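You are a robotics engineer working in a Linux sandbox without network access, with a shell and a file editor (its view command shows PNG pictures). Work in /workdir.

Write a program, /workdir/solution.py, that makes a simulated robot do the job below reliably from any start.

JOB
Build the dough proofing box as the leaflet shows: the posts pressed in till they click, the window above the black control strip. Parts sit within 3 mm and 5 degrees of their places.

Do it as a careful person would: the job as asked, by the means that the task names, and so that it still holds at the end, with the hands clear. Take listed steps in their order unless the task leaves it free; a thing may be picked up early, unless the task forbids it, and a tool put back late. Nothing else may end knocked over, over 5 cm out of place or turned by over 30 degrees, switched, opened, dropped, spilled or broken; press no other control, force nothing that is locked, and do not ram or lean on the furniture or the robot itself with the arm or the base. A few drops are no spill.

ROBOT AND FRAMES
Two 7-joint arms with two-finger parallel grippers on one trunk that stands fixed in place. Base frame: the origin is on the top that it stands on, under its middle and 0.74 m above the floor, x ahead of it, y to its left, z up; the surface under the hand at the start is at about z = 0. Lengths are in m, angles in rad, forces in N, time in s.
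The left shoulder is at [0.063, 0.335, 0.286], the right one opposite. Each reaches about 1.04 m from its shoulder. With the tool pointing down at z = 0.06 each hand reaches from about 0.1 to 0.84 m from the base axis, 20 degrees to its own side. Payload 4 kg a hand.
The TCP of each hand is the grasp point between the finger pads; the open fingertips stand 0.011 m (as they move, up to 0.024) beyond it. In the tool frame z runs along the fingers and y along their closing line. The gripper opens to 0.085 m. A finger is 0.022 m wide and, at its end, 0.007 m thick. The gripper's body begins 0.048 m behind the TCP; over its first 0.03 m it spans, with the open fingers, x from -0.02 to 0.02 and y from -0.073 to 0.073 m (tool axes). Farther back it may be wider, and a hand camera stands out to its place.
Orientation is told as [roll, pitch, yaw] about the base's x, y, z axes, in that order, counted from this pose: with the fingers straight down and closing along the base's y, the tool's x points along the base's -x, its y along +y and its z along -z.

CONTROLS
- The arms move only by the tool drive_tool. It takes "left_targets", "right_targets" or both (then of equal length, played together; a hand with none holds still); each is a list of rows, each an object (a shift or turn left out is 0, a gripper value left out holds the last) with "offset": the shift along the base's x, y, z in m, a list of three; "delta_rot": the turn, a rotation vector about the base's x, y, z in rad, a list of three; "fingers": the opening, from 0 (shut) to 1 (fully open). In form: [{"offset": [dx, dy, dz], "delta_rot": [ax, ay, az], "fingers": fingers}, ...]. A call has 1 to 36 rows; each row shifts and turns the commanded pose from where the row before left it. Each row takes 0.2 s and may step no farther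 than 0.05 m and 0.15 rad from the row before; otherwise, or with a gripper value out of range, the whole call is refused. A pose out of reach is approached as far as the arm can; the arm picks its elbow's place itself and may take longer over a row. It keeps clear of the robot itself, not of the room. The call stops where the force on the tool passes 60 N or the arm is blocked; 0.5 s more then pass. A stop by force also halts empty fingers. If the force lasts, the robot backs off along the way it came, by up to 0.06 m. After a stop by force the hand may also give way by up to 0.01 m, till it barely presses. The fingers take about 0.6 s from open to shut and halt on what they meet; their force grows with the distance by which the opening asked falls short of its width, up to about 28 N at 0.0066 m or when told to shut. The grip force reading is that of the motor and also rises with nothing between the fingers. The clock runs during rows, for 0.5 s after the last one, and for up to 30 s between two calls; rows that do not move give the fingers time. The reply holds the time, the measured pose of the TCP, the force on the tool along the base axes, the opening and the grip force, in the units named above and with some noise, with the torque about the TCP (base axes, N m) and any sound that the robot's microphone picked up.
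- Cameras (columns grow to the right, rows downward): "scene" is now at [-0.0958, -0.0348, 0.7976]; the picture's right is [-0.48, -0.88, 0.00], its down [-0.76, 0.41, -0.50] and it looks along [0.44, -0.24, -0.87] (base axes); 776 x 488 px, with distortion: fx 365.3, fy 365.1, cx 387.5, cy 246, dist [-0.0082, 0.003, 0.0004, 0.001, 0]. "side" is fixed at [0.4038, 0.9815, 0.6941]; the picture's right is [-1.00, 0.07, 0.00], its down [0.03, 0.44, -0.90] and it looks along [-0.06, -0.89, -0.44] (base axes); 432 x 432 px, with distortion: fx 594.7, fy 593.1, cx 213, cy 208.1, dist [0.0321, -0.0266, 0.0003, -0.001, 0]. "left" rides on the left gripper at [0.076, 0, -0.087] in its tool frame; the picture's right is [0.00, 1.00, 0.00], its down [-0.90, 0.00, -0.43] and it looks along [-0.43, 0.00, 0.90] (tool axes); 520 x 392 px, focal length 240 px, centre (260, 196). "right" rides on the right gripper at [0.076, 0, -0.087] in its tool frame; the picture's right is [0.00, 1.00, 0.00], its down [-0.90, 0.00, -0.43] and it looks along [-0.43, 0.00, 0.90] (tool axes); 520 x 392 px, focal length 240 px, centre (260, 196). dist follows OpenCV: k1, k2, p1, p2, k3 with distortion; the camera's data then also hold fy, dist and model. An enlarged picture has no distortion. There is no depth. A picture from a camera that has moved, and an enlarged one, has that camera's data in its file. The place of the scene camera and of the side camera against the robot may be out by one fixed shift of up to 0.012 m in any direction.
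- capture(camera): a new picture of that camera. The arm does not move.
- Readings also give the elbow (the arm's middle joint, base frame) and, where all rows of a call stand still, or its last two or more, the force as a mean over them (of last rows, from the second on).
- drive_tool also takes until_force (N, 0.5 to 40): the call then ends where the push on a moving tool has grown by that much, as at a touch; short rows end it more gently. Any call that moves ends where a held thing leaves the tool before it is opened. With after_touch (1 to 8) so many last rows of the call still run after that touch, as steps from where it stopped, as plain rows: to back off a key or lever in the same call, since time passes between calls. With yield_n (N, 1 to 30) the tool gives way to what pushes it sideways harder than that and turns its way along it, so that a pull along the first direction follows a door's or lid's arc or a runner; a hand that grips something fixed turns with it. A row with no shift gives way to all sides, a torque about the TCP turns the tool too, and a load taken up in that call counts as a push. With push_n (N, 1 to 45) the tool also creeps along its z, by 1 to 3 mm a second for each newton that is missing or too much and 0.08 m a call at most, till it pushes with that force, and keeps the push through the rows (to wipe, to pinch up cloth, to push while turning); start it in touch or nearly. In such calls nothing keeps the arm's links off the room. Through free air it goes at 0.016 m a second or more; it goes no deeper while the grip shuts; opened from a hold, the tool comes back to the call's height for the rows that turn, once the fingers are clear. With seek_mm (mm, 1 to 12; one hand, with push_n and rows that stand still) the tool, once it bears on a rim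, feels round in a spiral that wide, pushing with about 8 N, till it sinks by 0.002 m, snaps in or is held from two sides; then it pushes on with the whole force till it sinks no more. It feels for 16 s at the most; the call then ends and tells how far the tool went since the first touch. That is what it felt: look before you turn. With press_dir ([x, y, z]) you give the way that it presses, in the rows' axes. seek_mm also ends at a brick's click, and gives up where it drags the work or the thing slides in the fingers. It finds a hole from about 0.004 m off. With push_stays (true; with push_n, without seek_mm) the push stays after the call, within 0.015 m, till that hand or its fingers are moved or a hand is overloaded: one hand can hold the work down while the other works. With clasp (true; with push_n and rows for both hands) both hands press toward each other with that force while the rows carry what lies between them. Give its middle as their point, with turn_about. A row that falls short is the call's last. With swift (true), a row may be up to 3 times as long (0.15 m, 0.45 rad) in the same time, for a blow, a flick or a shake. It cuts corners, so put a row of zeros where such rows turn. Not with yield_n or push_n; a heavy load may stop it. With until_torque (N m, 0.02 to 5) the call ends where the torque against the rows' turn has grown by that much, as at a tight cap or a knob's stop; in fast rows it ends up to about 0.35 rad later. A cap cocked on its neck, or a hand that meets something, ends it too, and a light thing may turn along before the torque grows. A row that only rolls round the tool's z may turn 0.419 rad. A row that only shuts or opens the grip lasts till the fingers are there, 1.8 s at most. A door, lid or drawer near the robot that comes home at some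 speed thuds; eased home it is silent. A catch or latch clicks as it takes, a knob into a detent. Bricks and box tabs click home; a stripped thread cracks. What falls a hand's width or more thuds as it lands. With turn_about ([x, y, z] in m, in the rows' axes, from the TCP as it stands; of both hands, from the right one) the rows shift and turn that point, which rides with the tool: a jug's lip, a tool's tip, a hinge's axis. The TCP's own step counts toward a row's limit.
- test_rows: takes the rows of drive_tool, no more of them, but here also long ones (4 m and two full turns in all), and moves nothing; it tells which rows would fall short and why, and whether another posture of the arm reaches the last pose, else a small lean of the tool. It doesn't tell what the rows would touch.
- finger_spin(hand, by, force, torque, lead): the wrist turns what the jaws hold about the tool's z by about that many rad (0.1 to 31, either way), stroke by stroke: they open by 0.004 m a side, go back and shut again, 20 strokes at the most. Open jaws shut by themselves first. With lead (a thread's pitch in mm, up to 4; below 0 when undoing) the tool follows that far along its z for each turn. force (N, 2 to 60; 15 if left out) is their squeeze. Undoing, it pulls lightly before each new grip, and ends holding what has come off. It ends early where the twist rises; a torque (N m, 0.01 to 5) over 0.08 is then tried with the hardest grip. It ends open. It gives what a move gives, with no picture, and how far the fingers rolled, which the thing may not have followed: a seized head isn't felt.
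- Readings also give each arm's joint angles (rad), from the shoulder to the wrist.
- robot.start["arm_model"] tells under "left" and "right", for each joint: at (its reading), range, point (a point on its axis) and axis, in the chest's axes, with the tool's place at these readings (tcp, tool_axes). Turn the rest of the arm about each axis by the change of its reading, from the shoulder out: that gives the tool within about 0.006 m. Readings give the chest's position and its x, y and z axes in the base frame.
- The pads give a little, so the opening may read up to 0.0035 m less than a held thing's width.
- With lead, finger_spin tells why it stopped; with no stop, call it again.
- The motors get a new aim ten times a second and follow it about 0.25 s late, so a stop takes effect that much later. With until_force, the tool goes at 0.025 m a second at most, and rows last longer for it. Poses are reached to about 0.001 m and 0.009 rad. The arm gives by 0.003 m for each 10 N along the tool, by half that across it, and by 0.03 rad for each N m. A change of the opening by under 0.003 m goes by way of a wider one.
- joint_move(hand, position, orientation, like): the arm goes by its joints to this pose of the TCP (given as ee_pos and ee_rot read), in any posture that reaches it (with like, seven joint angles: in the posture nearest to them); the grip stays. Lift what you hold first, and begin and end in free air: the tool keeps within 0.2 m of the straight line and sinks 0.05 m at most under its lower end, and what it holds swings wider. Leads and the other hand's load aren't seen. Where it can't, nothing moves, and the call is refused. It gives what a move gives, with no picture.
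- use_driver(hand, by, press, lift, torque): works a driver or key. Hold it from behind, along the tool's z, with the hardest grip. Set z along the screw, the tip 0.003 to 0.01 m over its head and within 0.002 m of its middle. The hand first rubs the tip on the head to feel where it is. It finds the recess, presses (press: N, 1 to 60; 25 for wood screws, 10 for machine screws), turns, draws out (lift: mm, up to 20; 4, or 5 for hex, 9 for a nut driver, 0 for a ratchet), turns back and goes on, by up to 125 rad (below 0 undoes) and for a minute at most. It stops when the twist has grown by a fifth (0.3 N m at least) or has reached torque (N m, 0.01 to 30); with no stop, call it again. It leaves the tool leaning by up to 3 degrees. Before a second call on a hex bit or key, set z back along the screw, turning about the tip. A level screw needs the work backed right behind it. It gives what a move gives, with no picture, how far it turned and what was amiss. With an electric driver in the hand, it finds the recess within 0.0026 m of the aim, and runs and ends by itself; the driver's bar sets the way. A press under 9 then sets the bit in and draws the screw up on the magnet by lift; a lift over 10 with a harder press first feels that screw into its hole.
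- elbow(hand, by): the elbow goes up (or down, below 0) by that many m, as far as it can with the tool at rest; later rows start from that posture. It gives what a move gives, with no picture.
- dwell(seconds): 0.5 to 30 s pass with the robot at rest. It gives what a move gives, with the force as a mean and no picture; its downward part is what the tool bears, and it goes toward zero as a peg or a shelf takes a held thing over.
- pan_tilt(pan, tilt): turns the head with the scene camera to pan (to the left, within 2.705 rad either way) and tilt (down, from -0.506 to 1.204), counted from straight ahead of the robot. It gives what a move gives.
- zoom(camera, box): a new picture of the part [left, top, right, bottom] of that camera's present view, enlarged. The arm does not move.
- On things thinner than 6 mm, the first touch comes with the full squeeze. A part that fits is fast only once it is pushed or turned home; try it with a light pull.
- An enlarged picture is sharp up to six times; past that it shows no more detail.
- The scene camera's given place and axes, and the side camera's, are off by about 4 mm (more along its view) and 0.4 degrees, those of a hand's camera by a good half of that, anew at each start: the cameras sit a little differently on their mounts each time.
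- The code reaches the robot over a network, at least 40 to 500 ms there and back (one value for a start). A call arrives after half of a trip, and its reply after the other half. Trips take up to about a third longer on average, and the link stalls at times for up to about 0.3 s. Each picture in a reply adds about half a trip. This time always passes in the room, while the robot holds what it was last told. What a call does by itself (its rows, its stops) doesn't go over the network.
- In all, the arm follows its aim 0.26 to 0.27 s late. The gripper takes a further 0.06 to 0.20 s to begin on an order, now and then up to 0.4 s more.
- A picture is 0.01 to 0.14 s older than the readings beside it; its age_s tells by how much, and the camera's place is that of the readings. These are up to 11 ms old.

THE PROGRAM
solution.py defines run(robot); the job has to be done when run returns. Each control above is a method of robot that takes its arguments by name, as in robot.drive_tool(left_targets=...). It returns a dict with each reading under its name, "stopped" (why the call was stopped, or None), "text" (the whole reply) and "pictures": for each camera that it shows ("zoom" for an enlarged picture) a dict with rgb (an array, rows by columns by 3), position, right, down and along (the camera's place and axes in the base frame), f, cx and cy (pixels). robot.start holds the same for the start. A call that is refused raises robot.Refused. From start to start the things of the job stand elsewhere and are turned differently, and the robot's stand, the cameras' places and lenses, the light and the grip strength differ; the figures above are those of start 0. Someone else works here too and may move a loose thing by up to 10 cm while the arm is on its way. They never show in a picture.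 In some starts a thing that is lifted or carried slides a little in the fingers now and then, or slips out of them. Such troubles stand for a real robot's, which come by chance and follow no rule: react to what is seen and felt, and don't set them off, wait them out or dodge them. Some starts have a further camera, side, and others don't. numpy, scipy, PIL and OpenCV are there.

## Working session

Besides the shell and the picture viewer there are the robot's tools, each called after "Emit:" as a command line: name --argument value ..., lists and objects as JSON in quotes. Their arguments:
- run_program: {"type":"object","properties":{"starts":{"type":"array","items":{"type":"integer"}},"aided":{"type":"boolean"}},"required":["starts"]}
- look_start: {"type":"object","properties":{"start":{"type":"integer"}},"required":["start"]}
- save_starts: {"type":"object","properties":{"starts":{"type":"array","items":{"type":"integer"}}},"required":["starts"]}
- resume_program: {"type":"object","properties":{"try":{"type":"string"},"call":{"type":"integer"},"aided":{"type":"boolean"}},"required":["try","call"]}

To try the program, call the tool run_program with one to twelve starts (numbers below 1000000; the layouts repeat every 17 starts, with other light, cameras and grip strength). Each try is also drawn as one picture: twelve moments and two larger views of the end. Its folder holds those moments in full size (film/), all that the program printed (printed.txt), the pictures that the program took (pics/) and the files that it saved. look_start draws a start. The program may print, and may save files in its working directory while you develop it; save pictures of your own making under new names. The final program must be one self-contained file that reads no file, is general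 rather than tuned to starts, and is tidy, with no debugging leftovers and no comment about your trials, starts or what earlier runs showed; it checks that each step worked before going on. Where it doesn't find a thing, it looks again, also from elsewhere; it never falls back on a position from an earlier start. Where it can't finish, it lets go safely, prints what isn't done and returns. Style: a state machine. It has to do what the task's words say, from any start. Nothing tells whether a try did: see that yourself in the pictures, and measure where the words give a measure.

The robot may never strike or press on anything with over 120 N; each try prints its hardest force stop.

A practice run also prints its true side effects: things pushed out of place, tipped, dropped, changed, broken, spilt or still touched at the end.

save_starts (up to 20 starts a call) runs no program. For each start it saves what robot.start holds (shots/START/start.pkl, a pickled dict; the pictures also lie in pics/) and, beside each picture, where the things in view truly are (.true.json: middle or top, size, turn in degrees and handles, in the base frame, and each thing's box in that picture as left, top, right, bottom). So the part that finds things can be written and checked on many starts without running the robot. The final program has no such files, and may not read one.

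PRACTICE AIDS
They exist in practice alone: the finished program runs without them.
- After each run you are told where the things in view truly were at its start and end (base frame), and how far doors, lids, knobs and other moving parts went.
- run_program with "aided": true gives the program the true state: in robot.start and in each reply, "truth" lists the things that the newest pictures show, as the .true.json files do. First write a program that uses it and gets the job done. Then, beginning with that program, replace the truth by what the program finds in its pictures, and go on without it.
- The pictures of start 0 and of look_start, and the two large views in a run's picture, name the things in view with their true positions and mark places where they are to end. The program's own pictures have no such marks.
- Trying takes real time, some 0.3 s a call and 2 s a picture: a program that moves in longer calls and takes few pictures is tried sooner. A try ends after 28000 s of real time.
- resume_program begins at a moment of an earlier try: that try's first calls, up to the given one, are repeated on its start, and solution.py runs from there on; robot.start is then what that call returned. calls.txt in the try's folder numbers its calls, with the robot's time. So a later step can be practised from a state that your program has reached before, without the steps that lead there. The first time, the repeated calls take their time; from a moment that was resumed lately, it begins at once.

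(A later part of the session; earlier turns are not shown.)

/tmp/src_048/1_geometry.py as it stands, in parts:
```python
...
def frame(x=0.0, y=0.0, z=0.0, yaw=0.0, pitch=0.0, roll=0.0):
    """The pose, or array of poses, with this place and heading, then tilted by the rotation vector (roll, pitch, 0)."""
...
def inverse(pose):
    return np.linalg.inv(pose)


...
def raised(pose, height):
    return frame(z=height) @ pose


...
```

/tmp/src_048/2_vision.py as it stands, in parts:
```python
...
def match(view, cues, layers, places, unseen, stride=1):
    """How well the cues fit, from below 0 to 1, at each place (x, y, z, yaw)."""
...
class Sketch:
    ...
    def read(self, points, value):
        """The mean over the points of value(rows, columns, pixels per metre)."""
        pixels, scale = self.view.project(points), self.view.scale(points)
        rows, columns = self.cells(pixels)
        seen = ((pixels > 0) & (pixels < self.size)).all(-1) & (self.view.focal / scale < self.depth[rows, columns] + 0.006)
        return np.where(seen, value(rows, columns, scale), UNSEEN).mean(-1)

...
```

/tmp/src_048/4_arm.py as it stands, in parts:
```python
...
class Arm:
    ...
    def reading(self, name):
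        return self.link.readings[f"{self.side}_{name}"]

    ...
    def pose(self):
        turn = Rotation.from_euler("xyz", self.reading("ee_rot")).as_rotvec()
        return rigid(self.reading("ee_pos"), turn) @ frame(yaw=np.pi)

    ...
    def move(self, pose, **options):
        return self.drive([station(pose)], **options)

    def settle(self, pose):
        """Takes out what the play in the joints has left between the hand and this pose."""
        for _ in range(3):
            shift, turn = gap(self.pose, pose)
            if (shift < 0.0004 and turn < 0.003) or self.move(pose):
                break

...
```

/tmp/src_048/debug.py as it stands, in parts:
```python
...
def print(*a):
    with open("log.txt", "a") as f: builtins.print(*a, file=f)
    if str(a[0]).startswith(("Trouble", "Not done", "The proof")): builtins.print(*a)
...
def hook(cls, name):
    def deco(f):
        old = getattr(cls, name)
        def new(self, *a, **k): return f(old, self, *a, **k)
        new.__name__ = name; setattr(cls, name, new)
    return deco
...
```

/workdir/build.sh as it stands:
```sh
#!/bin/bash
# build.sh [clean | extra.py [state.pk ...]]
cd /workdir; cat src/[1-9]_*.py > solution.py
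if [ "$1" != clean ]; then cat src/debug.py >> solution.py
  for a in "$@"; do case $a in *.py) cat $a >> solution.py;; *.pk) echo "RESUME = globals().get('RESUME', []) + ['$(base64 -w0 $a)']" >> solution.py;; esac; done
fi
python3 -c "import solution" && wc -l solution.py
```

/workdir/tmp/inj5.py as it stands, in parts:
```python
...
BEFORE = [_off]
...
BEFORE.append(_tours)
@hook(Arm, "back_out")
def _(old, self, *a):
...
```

```bash
cd /workdir && cat src/2_vision.py | sed -n 1,260p
```

```text
# ---------------------------------------------------------------- pictures

# Colour weights. On log colours they give contrasts that shade and exposure leave alone.
COOL = (-1, 0, 1)
WARM = (1, 0, -1)
GREEN = (-1, 1, 0)
YELLOW = (0, 1, -1)
LIGHT = (0, 1, 0)
BLUE = (0, 0, 1)

# One feature of a thing: its inner points exceed its outer points by `contrast` in `tint`.
# Where several points are stacked in one's place, the lowest value among them counts.
Cue = namedtuple("Cue", "tint contrast inner outer")
# Points on a thing's edges, with the direction along each edge, its outward side, the radius
# of its rounding and the tint in which the inside exceeds the outside (zero: any change).
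Edges = namedtuple("Edges", "point along outward radius tint")


class View:
    """A picture, its camera, and a mask of the places in it that are hidden."""

    def __init__(self, shot, mount):
        self.rgb = np.asarray(shot["rgb"], np.float32)
        self.focal = float(shot["f"])
        self.centre = np.array([shot["cx"], shot["cy"]], float)
        if shot.get("dist") is not None:
            ideal = np.array([[self.focal, 0, shot["cx"]], [0, self.focal, shot["cy"]], [0, 0, 1]])
            lens = ideal.copy()
            lens[1, 1] = shot["fy"]
            self.rgb = cv2.undistort(self.rgb, lens, np.array(shot["dist"], float), None, ideal)
        axes = np.array([shot["right"], shot["down"], shot["along"]], float).T
        self.nominal = rigid(shot["position"], Rotation.from_matrix(axes).as_rotvec())
        self.hidden = np.zeros(self.rgb.shape[:2], np.uint8)
        self.calibrated = bool(mount.any())
        self.remount(mount)

    def remount(self, mount):
        """Corrects the camera's pose by a shift and a turn in its own axes."""
        pose = self.nominal @ rigid(mount[:3], mount[3:])
        self.eye, self.to_camera = pose[:3, 3], inverse(pose)

    def project(self, points):
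        local = apply(self.to_camera, points)
        return local[..., :2] / np.maximum(local[..., 2:], 1e-3) * self.focal + self.centre

    def rays(self, pixels):
        """The directions from the eye through the pixels, each one metre deep."""
        local = np.concatenate([(pixels - self.centre) / self.focal, np.ones((*pixels.shape[:-1], 1))], -1)
        return local @ self.to_camera[:3, :3]

    def scale(self, points):
        """Pixels per metre at the points."""
        return self.focal / np.maximum(apply(self.to_camera, points)[..., 2], 1e-3)

    def hide(self, boxes):
        for box in boxes:
            points = np.maximum(shell(box, 0.02), (-np.inf, -np.inf, 0))
            points = points[apply(self.to_camera, points)[:, 2] > 0.005]
            if len(points) > 2:
                pixels = np.clip(self.project(points), -30000, 30000).astype(np.int32)
                cv2.fillConvexPoly(self.hidden, cv2.convexHull(pixels), 1)
        return self

    def without(self, boxes):
        """A copy in which the boxes are hidden too."""
        other = View.__new__(View)
        other.__dict__.update(self.__dict__, hidden=self.hidden.copy())
        return other.hide(boxes)

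    def layer(self, tint, blur):
        """The log-colour picture in one tint, not a number where hidden."""
        image = np.log(self.rgb + 8) @ np.array(tint, np.float32)
        image = cv2.GaussianBlur(image, (0, 0), max(blur, 0.5))
        image[self.hidden > 0] = np.nan
        return image


def sample(image, pixels):
    """The image at the pixels, not a number outside it."""
    flat = (pixels.reshape(-1, 2) - 0.5).astype(np.float32)
    rows = np.concatenate([flat, np.zeros((-len(flat) % 1024, 2), np.float32)]).reshape(-1, 1024, 2)
    values = cv2.remap(image, np.clip(rows, -9, 9999), None, cv2.INTER_LINEAR, borderValue=(np.nan,) * 3)
    return values.reshape(-1, *image.shape[2:])[:len(flat)].reshape(pixels.shape[:-1] + image.shape[2:])


def match(view, cues, layers, places, unseen, stride=1):
    """How well the cues fit, from below 0 to 1, at each place (x, y, z, yaw)."""
    turn, shift = view.to_camera[:3, :3].astype(np.float32), view.to_camera[:3, 3].astype(np.float32)
    places = places.astype(np.float32)
    origin = (places[:, :3] @ turn.T + shift)[:, None]
    cos, sin = np.cos(places[:, 3:]), np.sin(places[:, 3:])
    axes = np.stack([cos * turn[:, 0] + sin * turn[:, 1], cos * turn[:, 1] - sin * turn[:, 0],
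                     np.broadcast_to(turn[:, 2], (len(places), 3))], 1)

    def look_up(image, points):
        points = points[::stride].astype(np.float32)
        local = origin + points.reshape(-1, 3) @ axes
        pixels = local[..., :2] * (view.focal / np.maximum(local[..., 2:], 1e-3)) + view.centre.astype(np.float32)
        return sample(image, pixels).reshape(len(places), len(points), -1).min(-1)

    scores = []
    for cue in cues:
        image = layers[cue.tint]
        step = (look_up(image, cue.inner) - look_up(image, cue.outer)) / cue.contrast
        scores.append(np.where(np.isnan(step), unseen, np.clip(step, -0.5, 1)).mean(1))
    return (np.mean(scores, 0) + np.min(scores, 0)) / 2


def search(view, model, places, step, turn, unseen=0.3, rounds=2):
    """The best pose and its score, among the places (x, y, z, yaw) and close around the best of them.

    model(margin) gives the cues with their points that far from the thing's edges.
    step and turn tell how far the places lie apart.
    """
    scale = np.median(view.scale(places[::1 + len(places) // 500, :3]))
    for remaining in range(rounds, -1, -1):
        cues = model(max(step, 1.5 / scale))
        layers = {tint: view.layer(tint, 0.35 * step * scale) for tint in {cue.tint for cue in cues}}
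        if len(places) > 5000:
            rough = np.concatenate([match(view, cues, layers, part, unseen, stride=5)
                                    for part in np.array_split(places, 1 + len(places) // 20000)])
            places = places[np.argsort(-rough)[:4000]]
        scores = match(view, cues, layers, places, unseen)
        if not remaining:
            break
        step, turn = step / 2, turn / 2
        nearby = grid(spread(2 * step, 5), spread(2 * step, 5), 0, spread(2 * turn, 5))
        places = (places[np.argsort(-scores)[:16], None] + nearby).reshape(-1, 4)
    return frame(*places[np.argmax(scores)]), float(scores.max())


def stacked(points, shifts):
    return points[:, None] + np.array(shifts, float)


def outline(half_x, half_y, heights, margin, count=7):
    """Pairs of points just inside and just outside a block that spans these heights."""
    def ring(offset):
        return stacked(np.concatenate([grid(spread(0.8 * half_x, count), both(half_y + offset), 0),
                                       grid(both(half_x + offset), spread(0.75 * half_y, count - 2), 0)]),
                       grid(0, 0, heights))
    return ring(-margin), ring(margin)


def edge(start, end, outward, tint=(0, 0, 0), radius=0.0, spacing=0.005):
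    start, end = np.array(start, float), np.array(end, float)
    count = max(2, int(np.linalg.norm(end - start) / spacing))
    points = start + np.outer((np.arange(count) + 0.5) / count, end - start)
    return Edges(points, *[np.tile(np.array(value, float), (count, 1))
                           for value in (unit(end - start), outward, [radius], tint)])


def silhouette(low, high, eye, tint, trim=0.002, radius=0.0, spacing=0.005, keep=lambda outward: True):
    """The edges that outline the box from low to high, as the eye sees it."""
    bounds = np.array([low, high], float)
    facing = np.array([eye < bounds[0], eye > bounds[1]])
    edges = []
    for axis, first, second in itertools.product(range(3), (0, 1), (0, 1)):
        across = [(axis + 1) % 3, (axis + 2) % 3]
        outward = np.zeros(3)
        outward[across] = 2 * first - 1, 2 * second - 1
        if facing[first, across[0]] != facing[second, across[1]] and keep(outward):
            ends = bounds + np.outer([trim, -trim], np.eye(3)[axis])
            ends[:, across] = bounds[[first, second], across] - radius * outward[across]
            if ends[1, axis] > ends[0, axis]:
                edges.append(edge(*ends, outward, tint, radius, spacing))
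    return edges


def moved(model, offset):
    """The edge model of a part that lies at this offset."""
    turn = offset[:3, :3].T
    return lambda eye: [line._replace(point=apply(offset, line.point), along=line.along @ turn, outward=line.outward @ turn)
                        for line in model(apply(inverse(offset), eye))]


def joined(*models):
    return lambda eye: [line for model in models for line in model(eye)]


def trace(view, model, pose, reach, screens):
    """Finds a thing's edges within reach of where its pose puts them.

    Gives the edge points in the thing's frame, the pixels found for them, the edges' normals
    in the picture, and the thing's axis that each edge point runs along: of those found, and of all in view.
    """
    eye = apply(inverse(pose), view.eye)
    lines = model(eye)
    if not lines:   # the pose puts the eye inside the thing
        return np.zeros((0, 3)), *np.zeros((2, 0, 2)), *np.zeros((2, 0), int)
    edges = Edges(*map(np.concatenate, zip(*lines)))
    side = unit(np.cross(edges.along, edges.point - eye))
    side *= np.sign((side * edges.outward).sum(1, keepdims=True))
    local = edges.point + edges.radius * side
    points = apply(pose, local)
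    pixels = view.project(points)
    along = unit(view.project(apply(pose, local + 1e-4 * edges.along)) - pixels)
    normal = along[:, ::-1] * [1, -1]
    normal *= np.sign((normal * (view.project(apply(pose, local + 1e-4 * side)) - pixels)).sum(1, keepdims=True))

    span = np.clip(reach * view.scale(points), 2, 40)[:, None]
    offsets = np.arange(-np.ceil(span.max()) - 2, np.ceil(span.max()) + 2.1, 0.5)
    probes = (pixels[:, None, None] + offsets[:, None] * normal[:, None, None]
              + spread(2.5, 5)[:, None, None] * along[:, None, None])
    profile = sample(np.where(view.hidden[..., None] > 0, np.float32(np.nan), view.rgb), probes).mean(1)
    change, offsets = profile[:, :-4] - profile[:, 4:], offsets[2:-2]
    level = (profile[:, :-4] + profile[:, 4:]).mean(-1) / 2 + 40
    strength = np.where(edges.tint.any(1, keepdims=True), (change * edges.tint[:, None]).sum(-1),
                        np.linalg.norm(change, axis=-1) / 1.7)
    visible = ~np.isnan(strength[:, np.abs(offsets) <= 2]).any(1) & (first_hit(view.eye, points - view.eye, screens) > 1)
    strength, level = np.nan_to_num(strength), np.nan_to_num(level, nan=1)
    peaks = (strength >= np.roll(strength, 1, 1)) & (strength >= np.roll(strength, -1, 1)) & (np.abs(offsets) <= span)
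    merit = np.where(peaks, np.minimum(strength / level, 0.4), 0) * (1 - 0.6 * (offsets / span) ** 2)
    best = merit.argmax(1)
    rows = np.arange(len(best))
    weight = np.maximum(strength - 0.5 * strength[rows, best, None], 0) * (np.abs(offsets - offsets[best, None]) <= 2)
    found = pixels + normal * ((weight @ offsets) / np.maximum(weight.sum(1), 1e-6))[:, None]
    good = visible & (merit[rows, best] > 0.035)
    ways = np.abs(edges.along).argmax(1)
    return local[good], found[good], normal[good], ways[good], ways[visible]


Fit = namedtuple("Fit", "pose values support weakest count seen")
POINTS_ALIKE = 6    # neighbouring edge points share their errors, so about this many count as one


def fit(views, model, pose_of, prior, reaches, screens=()):
    """Adjusts the values that pose_of(values, view) turns into a pose till the model's edges lie on the pictures'.

    prior tells how far each value is expected to be from zero. Of the edge points that
    were seen, count were met; support is their share, weakest the least share along any one axis.
    """
    prior = np.array(prior, float)
    values = np.zeros(len(prior))
    for reach in reaches:
        traces = [trace(view, model, pose_of(values, view), reach, screens) for view in views]
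        scales = [view.scale(apply(pose_of(values, view), local)) for view, (local, *_) in zip(views, traces)]

        def misses(trial):
            return np.concatenate([((view.project(apply(pose_of(trial, view), local)) - found) * normal).sum(1) / scale
                                   for view, (local, found, normal, *_), scale in zip(views, traces, scales)])

        def cost(trial):
            error = misses(trial) / (reach / 4)
            return np.concatenate([np.sign(error) * np.sqrt(np.log1p(error ** 2) / POINTS_ALIKE), trial / prior])

        values = least_squares(cost, values, x_scale=prior, max_nfev=20).x
    traced, visible = (np.concatenate(ways) for ways in list(zip(*traces))[3:])
    met, seen = (np.bincount(ways, minlength=3) for ways in (traced[np.abs(misses(values)) < reaches[-1] / 2], visible))
    support, weakest = met.sum() / max(1, seen.sum()), np.min((met + 1) / (seen + 1))
    return Fit(pose_of(values, views[0]), values, support, weakest, met.sum(), seen.sum())


# What a thing in any pose is found by: its straight edges, and points inside its outline
# that exceed the table by `contrast` in `tint`.
Shape = namedtuple("Shape", "wires inside tint contrast")
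SLANTS = 12
UNSEEN = 0.3    # what a point that can't be seen counts for
```

```bash
cd /workdir && cat > tmp/q11.py <<'P'
import glob,re,numpy as np
np.set_printoptions(precision=2, suppress=True, linewidth=200)
for name in ('lid','pan','rack'):
  for want in ('LIFT','ALIGN'):
    rows=[]
    for f in sorted(glob.glob('/workdir/runs/0[34]*/log.txt')):
        st=part=None; lost=False
        for l in open(f):
            m=re.match(r'#(\d+) t=\d+ real=\d+ (\w+) (.*)',l)
            if m:
                st,part=m.group(2),m.group(3)
                if part==name and st in('LOST','LOCATE'): lost=True
            elif ' hold ' in l and part==name and st==want and not lost:
                e=re.findall(r'TRUE-EST\((\S+) (\S+) (\S+) y(\S+)',l)
                if len(e)==2: rows.append([float(x) for t in e for x in t])
    r=np.array(rows); ok=np.abs(r[:,:3]).max(1)<3
    print(name,want,len(r),ok.sum(),'rms nominal/fit',np.sqrt((r[ok]**2).mean(0)),'mean',r[ok].mean(0), 'max',np.abs(r[ok]).max(0))
P
python3 tmp/q11.py
```

```text
lid LIFT 44 44 rms nominal/fit [0.55 0.62 0.43 0.34 0.66 0.59 0.56 0.26] mean [ 0.    0.11 -0.04  0.04  0.    0.05 -0.43  0.05] max [1.2 1.7 1.  0.7 2.2 1.8 1.1 0.6]
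lid ALIGN 37 37 rms nominal/fit [0.61 0.57 0.65 0.62 0.73 0.63 0.5  0.36] mean [-0.02  0.11  0.12  0.02 -0.18  0.03 -0.35 -0.05] max [1.6 1.9 1.5 2.7 1.8 1.8 0.9 0.7]
pan LIFT 60 60 rms nominal/fit [1.   0.3  0.65 0.42 1.02 0.39 1.14 0.41] mean [ 0.48 -0.07 -0.3   0.09  0.53 -0.04 -0.47  0.11] max [2.5 0.7 1.7 0.9 2.5 1.1 5.7 1. ]
pan ALIGN 50 45 rms nominal/fit [1.19 0.39 0.84 0.38 1.1  0.46 1.71 0.35] mean [ 0.58 -0.02 -0.44 -0.    0.46 -0.05 -0.46  0.04] max [2.6 1.  2.7 0.7 2.8 1.2 9.8 0.9]
rack LIFT 62 62 rms nominal/fit [0.71 0.33 0.62 0.32 0.89 0.49 1.08 0.28] mean [ 0.05 -0.01 -0.17  0.05 -0.02 -0.01  1.    0.04] max [1.4 0.9 1.4 0.8 2.9 1.1 1.8 0.5]
rack ALIGN 51 45 rms nominal/fit [0.74 0.38 0.58 0.37 0.94 0.54 1.1  0.34] mean [ 0.1   0.08  0.18 -0.01 -0.05 -0.03  1.04 -0.01] max [1.5 0.8 1.3 0.7 2.3 1.4 1.8 0.7]
```

```bash
cd /workdir && cat src/6_planner.py; sed -n 245,270p src/3_things.py
```

```text
# ---------------------------------------------------------------- planning

# Poses of the hand in the part's frame: reach as the fingers shut, grip once they hold it (and it is turned upright).
Fetch = namedtuple("Fetch", "cost arm reach grip")
Scoop = namedtuple("Scoop", "cost arm reach grip")
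Meeting = namedtuple("Meeting", "cost arm reach grip giver_pose")
Raising = namedtuple("Raising", "cost arm grip hinge backstop")
Drag = namedtuple("Drag", "cost arm start shift")
NO_PLAN = Fetch(np.inf, None, None, None)
HAND_OVER = 12      # what it costs to pass a part to the other hand
HANDS_APART = 0.012
BACK_OFF = 0.055    # how far behind a slanting grip the hand comes down
# As a flat panel is tipped up: its slope, and how far the fingers that lift it lean back.
TIPPING = np.array([(0, 0), (0.08, 0), (0.25, 0), (0.45, 0), (0.65, 0.1), (0.85, 0.2), (1, 0.3), (1.15, 0.45), (1.33, 0.72)])


def cheapest(plans):
    return min([NO_PLAN, *plans], key=lambda plan: plan.cost)


def least(costs):
    """The lowest cost and its index along each axis."""
    return costs.min(), *np.unravel_index(np.argmin(costs), costs.shape)


def end_on(kind):
    """What turns a grip on a panel's top into one on its end."""
    return kind.centre @ frame(pitch=np.pi / 2) @ frame(z=kind.size[0] / 2 - PANEL_HEIGHT)


def grips_on(kind, freedom):
    """Poses of the hand in a part's frame, and how awkward each is. Freedom 0 gives the plain ones, 2 all."""
    yaws = np.arange(kind.headings) * 2 * np.pi / kind.headings
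    if freedom == 2 and kind is POST:
        height, yaw, lean, back = grid((0.125, 0.11, 0.09, 0.065, 0.04, 0.015), yaws, spread(2.4, 19),
                                       (0, 0.008, 0.016, 0.02, 0.024, 0.028)).T
        grips = frame(0, 0, height, yaw, lean) @ frame(z=back)
        awkward = 25 * (kind.grip_height - height) + 150 * back
    else:
        offsets = (0, kind.offsets, kind.offsets + (-0.03, 0.03, -0.045, 0.045) * (kind in PANELS))[freedom]
        offset, yaw, lean = grid(offsets, yaws, (0, spread(0.45, 7), spread(0.9, 7))[freedom]).T
        grips = frame(offset, 0, kind.grip_height + 0.008 * np.abs(lean), yaw, lean)
        awkward = 40 * np.abs(offset) + 0.5 * np.abs(np.sin(yaw)) * (kind is POST)
    awkward = awkward + 4 * np.abs(lean) + 3 * np.maximum(np.sin(lean), 0)
    if freedom == 2 and kind in PANELS:
        grips, awkward = np.concatenate([grips, end_on(kind) @ grips]), np.tile(awkward, 2)
    clear = room_left(solid(kind, np.eye(4)), PALM_BALLS, grips) > 0.003
    return grips[clear], awkward[clear]


def scoops_on(kind):
    """Grips on a panel that begin askew, with one finger slipped under its edge: reaches, grips and awkwardness."""
    depth, roll, offset, yaw, lean = grid((0.015, 0.021, 0.028), (*both(0.3), *both(0.55), *both(0.8), *both(1)),
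                                          spread(0.048, 7), (0, np.pi), spread(0.8, 7)).T
    grips = frame(offset, 0, -depth, yaw, lean) @ frame(z=finger_length(0))
    reaches = frame(z=PANEL_HEIGHT, roll=roll) @ frame(y=-0.011 * np.sign(roll)) @ grips
    awkward = 1 + 40 * np.abs(offset) + 6 * np.abs(lean) + 6 * roll ** 4 + 0.1 / (depth - 0.008)
    clear = room_left(solid(kind, np.eye(4)), hand_balls(kind.gape), reaches) > 0.001
    edges = np.array([np.eye(4), end_on(kind)])[:, None]
    reaches, grips = ((edges @ poses[clear]).reshape(-1, 4, 4) for poses in (reaches, raised(grips, PANEL_HEIGHT)))
    return reaches, grips, np.tile(awkward[clear], 2)


def grip_balls(kind):
    """Balls that enclose a hand as it comes up to a part and shuts on it."""
    return np.concatenate([hand_balls(kind.gape), hand_balls(kind.width), PALM_BALLS + [0, 0, BACK_OFF, 0]])


def hands_apart(kind, grips, others):
    """Whether a second hand has room, at each of the other grips, beside one at each of the first."""
    balls = hand_balls(kind.width), hand_balls(kind.gape)
    return np.array([ball_gap(*balls, inverse(grip) @ others) > HANDS_APART for grip in grips])


def fingertip(point, lean, heading):
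    """The pose of a shut hand, its wrist leaning toward y, whose fingertips have their edge toward -y at the point."""
    return rigid(point, (-lean, 0, 0)) @ frame(0, 0.006, finger_length(0), heading)


class Hinge(namedtuple("Hinge", "pose width heading")):
    """The edge that a flat panel is tipped up about: its frame has y toward the edge that is lifted."""

    def lifter(self, slope, lean, beyond=0.0):
        """The pose of the hand whose shut fingers press on the lifted edge."""
        return self.pose @ fingertip(apply(frame(roll=slope), (0, self.width + beyond, 0.0005)), lean, self.heading)

    def catcher(self):
        """The pose of the hand that grips the lifted edge."""
        return self.pose @ frame(roll=1.2) @ frame(y=self.width - 0.0085, roll=-np.pi / 2) @ frame(yaw=self.heading)

    def backstops(self):
        """Poses of the hand whose shut fingers keep the panel from sliding."""
        return np.array([self.pose @ frame(0, -0.014, 0, turn) @ fingertip((0, 0, 0), -lean, heading)
                         for turn, lean, heading in grid(spread(0.6, 3), (0.5, 0.65, 0.8), (0, np.pi))])


class Planner:
    """Weighs the ways to do a step by what they ask of the arms. A way that is shut costs infinity."""

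    def __init__(self, world, eyes):
        self.world, self.eyes, self.arms = world, eyes, list(world.arms.values())
        self.at_rest = {}       # each arm's boxes when it is parked
        self.parked = set()
        self.failed = []        # arms and the poses at which they have failed with this part

    def bounds(self, arm):
        """What an arm has to keep clear of while the other one is parked."""
        return self.world.room() + arm.links()[:1] + self.at_rest[arm.other.side]

    def handicap(self, arm):
        return 0.7 * (arm.side in self.parked) + 5 * (arm.side not in self.eyes.calibrated)

    def effort(self, arm, part, poses, balls, rise, bounds=None):
        """What it costs an arm to come down to each pose, with these balls clear of all but the part."""
        hands, solids = poses.reshape(-1, 4, 4), self.world.solids(part) + [self.world.unknown()]
        cost = np.full(len(hands), np.inf)
        live = np.flatnonzero((tilt(hands) < 1.75) & (room_left([TABLE_TOP], balls, hands) > -0.001))
        free = room_left(solids + [TABLE_TOP], balls, hands[live])
        live, free = live[free > -0.001], free[free > -0.001]
        if len(live):
            cost[live] = arm.rate(station(hands[live]), bounds or self.bounds(arm), rise, solids)
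            cost[live] += 3 * np.maximum(1 - free / 0.003, 0)
        for other, pose in self.failed:
            apart = np.linalg.norm((hands - pose)[:, :3] * [1.5, 1.5, 1.5, 25], axis=(1, 2))
            cost += (other is arm) * (0.5 + 3 * np.exp(-apart ** 2))
        return cost.reshape(poses.shape[:-2])

    def crowding(self, part, poses, boxes):
        """What it costs to hold a part in each pose, by how near it comes to the room, the things and these boxes."""
        room = room_left(self.world.room() + self.world.loose() + boxes, beads(solid(part.kind, np.eye(4)), 0.04), poses)
        return np.where(room < 0.015, np.inf, 100 * np.maximum(0.05 - room, 0))

    def parking(self, arm):
        """The pose of a hand out to its own side, high over the table."""
        swing, radius = grid(np.linspace(-0.2, 1.3, 7), (0.27, 0.34)).T
        azimuth = arm.outward * swing
        poses = frame(*arm.shoulder, 0.36, azimuth) @ frame(radius)
        walls = [padded(box, 0.03) for box in self.world.room()[:2]]
        return poses[np.argmin(arm.rate(station(poses), walls) - swing)]

    def vantage(self, arm, point, height, heading=None):
        """The cost and the pose of the hand that best shows a point from this height."""
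        yaw, pitch = grid(np.arange(-np.pi, np.pi, np.pi / 8), (0, -0.25, -0.5)).T
        turns = frame(yaw=yaw, pitch=pitch)[:, :3, :3]
        sight = turns @ [-0.2, 0, -1]
        eyes = point + sight * (height / sight[:, 2:])
        stations = np.column_stack([eyes - turns @ CAMERA, yaw, pitch, 0 * yaw])
        turn = np.abs(wrap(yaw - (station(arm.pose)[3] if heading is None else heading)))
        cost = arm.rate(stations, self.bounds(arm)) + turn * (0.3 if heading is None else 2) - pitch
        return cost.min(), frame(*stations[np.argmin(cost)])

    def tour(self, arm, point, height):
        """The poses, as far as the arm reaches them, from which it sees a point from five sides."""
        azimuth = np.arctan2(*(point[:2] - arm.shoulder)[::-1])
        sides = np.array([(-1.2, -1, 0), (-0.6, 0, -1), (0, 0, 0), (0.6, 0, 1), (1.2, 1, 0)]) * [1, height / 4, height / 4]
        stops = [self.vantage(arm, apply(frame(*point, azimuth), (ahead, aside, 0)), height, azimuth + turn)
                 for turn, ahead, aside in sides[::-1 if wrap(station(arm.pose)[3] - azimuth) > 0 else 1]]
        return [pose for cost, pose in stops if np.isfinite(cost)]

    def viewer(self, point, height):
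        """The arm that is best placed to look at a point. One that holds a part looks itself, unless the part screens it."""
        def cost(arm):
            held = sum(-15 if part.kind.slender else 5 for part in self.world.on(arm.side))
            return (min(self.vantage(arm, point, height)[0], 99) + self.handicap(arm) + held
                    + 8 * np.linalg.norm(arm.shoulder - point[:2]))

        return min(self.arms, key=cost)

    def seatings(self, arm, part, grips):
        """What it costs an arm to set the part on each free seat with each grip."""
        kind, seats = part.kind, self.world.where["base"] @ self.world.free_seats(part)
        return self.effort(arm, part, seats[:, None] @ grips, grip_balls(kind), min(kind.rise, 0.16) - 0.02)

    def onward(self, arm, part, grips):
        """What it costs to bring a part, held by each of the grips, to a seat: by this hand or by way of the other."""
        cost = self.seatings(arm, part, grips).min(0)
        if part.kind.slender and part.astray:
            plain, awkward = grips_on(part.kind, 1)
            taking = self.seatings(arm.other, part, plain).min(0) + awkward
            takers = part.kind.flips[:, None] @ plain[np.argsort(taking)[:4]]
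            at_once = hands_apart(part.kind, grips, takers).any((1, 2))
            cost = np.minimum(cost, HAND_OVER + np.minimum(np.where(at_once, taking.min(), np.inf), 2 * HAND_OVER))
        return cost

    def picks(self, plan, part, pose, reaches, grips, awkward):
        """For each arm, the best of these grips on a part in this pose, as a plan of the given type."""
        kind, reaches = part.kind, part.kind.flips[:, None] @ reaches
        for arm in self.arms:
            efforts = self.effort(arm, part, pose @ reaches, grip_balls(kind), kind.rise)
            live = np.isfinite(efforts).any(0)
            if live.any():
                cost, flip, index = least(efforts[:, live] + awkward[live] + self.onward(arm, part, grips[live]))
                yield plan(cost + self.handicap(arm), arm, reaches[flip, live][index], grips[live][index])

    def fetch(self, part, pose):
        """The best way to grip a part in this pose. Where a plain grip does well, no other is tried."""
        best = NO_PLAN
        for freedom, enough in enumerate((3.5, 12, 6)):
            grips, awkward = grips_on(part.kind, freedom)
            best = cheapest([best, *self.picks(Fetch, part, pose, grips, grips, awkward)])
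            if best.cost < enough:
                return best
        if part.kind in PANELS and part.holder == part.name:
            return cheapest([best, *self.picks(Scoop, part, pose, *scoops_on(part.kind))])
        return best

    def raising(self, part, pose):
        """The best way to tip up a panel that lies flat: one hand stops an edge, the other lifts the opposite one."""
        kind, shut, plans = part.kind, hand_balls(0), []
        top = frame(z=kind.grip_height)
        for (turn, width, grip), arm in itertools.product(
                [(np.pi / 2, PANEL_HEIGHT, top), (0, kind.size[0], end_on(kind) @ top)], self.arms):
            onward = self.onward(arm, part, grip[None])[0]
            for side, heading in grid((0, np.pi), (0, np.pi)):
                yaw = np.arctan2(pose[1, 0], pose[0, 0]) + turn + side - np.pi / 2
                hinge = Hinge(frame(*(pose @ kind.centre)[:2, 3], 0, yaw) @ frame(y=-width / 2), width, heading)
                lifts = raised(np.array([hinge.lifter(0, 0, 0.01), *[hinge.lifter(*step) for step in TIPPING[4::2]],
                                         hinge.catcher()]), 0.004)
                backstops = raised(hinge.backstops(), 0.004)
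                stops = self.effort(arm.other, part, backstops, shut, 0.1, self.world.room() + arm.other.links()[:1])
                for index in np.argsort(stops)[:3]:
                    fingertips = np.array([backstops[index], lifts[0]])[:, :3, 3]
                    if np.isfinite(stops[index]) and self.world.on_table(fingertips).all():
                        bounds = self.world.room() + arm.links()[:1] + arm.other.body_at(backstops[index])
                        efforts = self.effort(arm, part, lifts, shut, 0.06, bounds)
                        cost = 5 + onward + stops[index] + efforts.mean() + efforts.max()
                        plans.append(Raising(cost, arm, grip, hinge, raised(backstops[index], -0.004)))
        return cheapest(plans)

    def take(self, part, pose):
        """The best way to get a part in this pose into a hand."""
        flat = part.kind in PANELS and gap(pose, part.kind.laid_flat(pose))[0] < 1e-4
        return self.raising(part, pose) if flat else self.fetch(part, pose)

    def way_up(self, arm, part):
        """The shift that lifts a gripped part, and takes it off a wall or a column that it lies close beside."""
        sideways = 0.04 * frame(yaw=np.arange(8) * np.pi / 4)[:, :3, 0]
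        shifts = np.vstack([np.zeros(3), sideways]) + [0, 0, 0.035]
        room = room_left(self.bounds(arm), beads(solid(part.kind, self.world.pose(part)), 0.02), frame(*shifts.T))
        in_stand = part.kind.slender and not part.astray
        return shifts[0 if in_stand or room[0] > 0.015 else np.argmax(room)]

    def showing(self, arm, part):
        """Two poses of the hand that hold a panel upright in one place, with either face to the head's camera."""
        view = View(self.eyes.whole["scene"], self.eyes.mounts["scene"])
        x, y, z, turn = grid((0.28, 0.35, 0.42, 0.49), arm.shoulder[1] + spread(0.32, 9), (0.2, 0.26), spread(0.4, 3)).T
        places = frame(x, y, z, np.arctan2(y - view.eye[1], x - view.eye[0]) + turn + np.c_[both(np.pi / 2)])
        hands, corners = places @ inverse(part.offset), apply(places[0], shell(block(np.eye(4), part.kind.size), 0.06))
        off_centre = np.abs(view.project(corners) / view.centre - 1).max((1, 2))
        cost = self.effort(arm, part, hands, grip_balls(part.kind), 0.02).sum(0) + self.crowding(part, places[0], [])
        cost += np.where(off_centre < 0.85, 2 * np.abs(turn) + 3 * np.hypot(x - arm.pose[0, 3], y - arm.pose[1, 3]), np.inf)
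        best = np.argsort(cost)[:30]
        for index in best:
            links = [padded(box, 0.01) for hand in hands[:, index] for box in arm.body_at(hand)[:4]]
            screened = first_hit(view.eye, corners[index] - view.eye, links + self.at_rest[arm.other.side])
            cost[index] += 20 * np.isfinite(screened).mean()
        index = best[np.argmin(cost[best])]
        return sorted(hands[:, index], key=lambda hand: gap(hand, arm.pose)[1]) if np.isfinite(cost[index]) else []

    def slides(self, part):
        """The shifts by which a part can slide over the table without shoving things aside, and the room where each ends."""
        world = self.world
        shifts = grid(spread(0.3, 25), spread(0.3, 25), 0)
        points = shell(block(world.pose(part), part.kind.size), 0.014)
        core = points.mean(0) + (points - points.mean(0)) * [world.leeway.core, world.leeway.core, 1]
        footprint, track = np.array([points, core]) * [1, 1, 0] + [0, 0, 0.004]
        shifts = shifts[world.on_table(track + shifts[:, None]).all(1)]
        boxes = world.solids(part) + world.room() + [world.unknown()] + [arm.links()[0] for arm in self.arms]
        for box in boxes:
            moving = core if distance(box, track).min() < -0.003 else track
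            gaps = distance(box, moving + np.linspace(0, 1, 9)[:, None, None, None] * shifts[:, None]).min(2)
            shifts = shifts[(gaps > np.minimum(gaps[0], 0.008) - 0.0015).all(0)]
        room = np.array([distance(box, footprint + np.vstack([np.zeros(3), shifts])[:, None]).min(1) for box in boxes])
        clear = (room[:, 1:] > np.minimum(room[:, :1], 0) - 0.0015).all(0)
        return shifts[clear], room.min(0)[1:][clear]

    def meeting(self, part):
        """The best way to pass a held part to the other hand."""
        kind, giver = part.kind, self.world.arms[part.holder]
        taker, plans = giver.other, []
        grips, awkward = grips_on(kind, 2)
        apart = hands_apart(kind, part.grip[None], kind.flips[:, None] @ grips)[0]
        live = np.argsort(np.where(apart.any(0), awkward, np.inf))[:150]
        costs = np.where(apart[:, live], awkward[live] + self.onward(taker, part, grips[live]), np.inf)
        x, y, z, turn, spin = grid((0.32, 0.42, 0.52), spread(0.12, 3), (0.36, 0.42), spread(0.5, 3),
                                   np.arange(12) * np.pi / 6).T
        lines = frame(x, y, z, turn, roll=-giver.outward * np.pi / 2) @ frame(yaw=spin)
        for flip, index in zip(*np.unravel_index(np.argsort(costs, axis=None)[:8], costs.shape)):
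            hands = np.array([part.grip, kind.flips[flip] @ grips[live[index]]])
            poses = lines @ inverse(rod(*apply(hands[::-1], [(0, 0, 0.12)])[:, 0], 0).pose)
            cost = costs[flip, index] + 10 * z + self.crowding(part, poses, [TABLE_TOP])
            for arm, hand in zip((giver, taker), hands):
                bounds = self.world.room() + self.world.loose() + [arm.links()[0], arm.other.links()[0]]
                cost += self.effort(arm, part, poses @ hand, grip_balls(kind), 0.03, bounds)
            plans.append(Meeting(cost.min(), taker, hands[1], grips[live[index]], poses[np.argmin(cost)] @ part.grip))
        return cheapest(plans)

    def drag(self, part):
        """The best way to slide a part that can't be taken to where it can, or else toward the open middle."""
        kind, pose = part.kind, self.world.pose(part)
        shifts, room = self.slides(part)
        length = np.linalg.norm(shifts, axis=1)
        merit = 5 * np.minimum(room, 0.07) - np.linalg.norm(((pose @ kind.centre)[:3, 3] + shifts)[:, :2] - (0.4, 0), axis=1)
        point = apply(pose @ kind.centre, {LID: (0.06, 0, -0.008), RACK: (0, SLATS[2], 0.015)}.get(kind, (0, 0, 0)))
        starts = frame(*point, *grid(np.arange(8) * np.pi / 4, spread(0.4, 3)).T) @ frame(z=finger_length(0) + 0.008)
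        screened = room_left(solid(kind, pose), hand_balls(0), raised(starts, 0.03)) < 0.003
        awkward, plans = np.where(screened, np.inf, 4 * tilt(starts)), []
        for index in distinct(np.arange(len(shifts)), merit - 0.3 * length, shifts, 0.06, 10):
            rest = self.take(part, frame(*shifts[index]) @ kind.laid_flat(pose)).cost if room[index] > 0.005 else np.inf
            if np.isinf(rest) and merit[index] > merit[np.argmin(length)] + 0.02:
                rest = 70 - 20 * merit[index]
            for arm in self.arms if np.isfinite(rest) else ():
                ends = frame(*np.outer((0, 0.5, 1), shifts[index]).T)[:, None] @ starts
                cost, start = least(self.effort(arm, part, ends, hand_balls(0), 0.06).max(0) + awkward)
                plans.append(Drag(8 + cost + rest + 10 * length[index], arm, starts[start], shifts[index]))
        return cheapest(plans)

    def clearing(self, arm, part):
        """The pose of the hand that sets its part down where the table is clear."""
        places = self.world.table_places(0.06, np.arange(4) * np.pi / 2)
        room = np.min([distance(box, places[:, :3]) for box in self.world.loose() + self.bounds(arm)], 0)
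        poses = frame(*places.T) @ part.grip
        cost = self.effort(arm, part, poses, grip_balls(part.kind), 0.1) - 100 * np.minimum(room, 0.15)
        cost += self.crowding(part, frame(*places.T), [arm.links()[0]])
        if np.isinf(cost.min()):
            raise Trouble(f"there is no place to set the {part.name} down")
        return poses[np.argmin(cost + 10 * np.linalg.norm(places[:, :2] - (0.4, 0), axis=1))]


@dataclass(frozen=True, eq=False)
class Kind:
    """How a kind of part looks, and how it is gripped and seated. Heights are those of the part's foot."""
    size: tuple
    edges: object
    shape: Shape
    grip_height: float          # of the TCP above the foot
    width: float                # opening that holds it
    gape: float                 # opening that passes over it
    headings: int               # evenly spaced turns of the hand that can grip it
    symmetry: int               # evenly spaced turns at which it fits its seat
    offsets: tuple              # where along it the fingers may grip
    look_height: float          # how far above the grip the hand stands to see it whole
    entry: float                # height over the table at which it starts to enter its seat
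    slack: float                # how far above its seat a touch may stop it once it has entered
    push: float                 # the force that takes it over the lead-in of its seat

    @property
    def turns(self):
        return np.arange(self.symmetry) * 2 * np.pi / self.symmetry

    @property
    def centre(self):
        return frame(z=self.size[2] / 2)
```

```bash
cd /workdir && python3 - <<'P'
s=open('tmp/inj5.py').read()
s=s[:s.index('@hook(Arm, "back_out")')]
s+='''
def _probe(b, name):
    if name == "release" and b.part.name == "lid":
        arm = b.arm; home = arm.pose; base = b.world.where["base"]; out = []
        arm.move(raised(home, 0.002)); up = arm.pose
        for axis in (0, 1):
            for sign in (1, -1):
                hit = arm.move(frame(*(0.005 * sign * base[:3, axis])) @ up, pace=0.007, until_force=1.5)
                out.append("%s%.1f(F%.1f)" % ("" if hit else "free", 1e3 * (inverse(base) @ b.world.pose(b.part))[axis, 3], np.dot(arm.reading("wrist_force"), base[:3, axis])))
                arm.move(up)
        arm.settle(up); arm.move(home)
        print("PROBE", *out)
BEFORE.append(_probe)
'''
open('tmp/inj6.py','w').write(s)
P
./build.sh tmp/inj6.py
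```

```text
2714 solution.py
```

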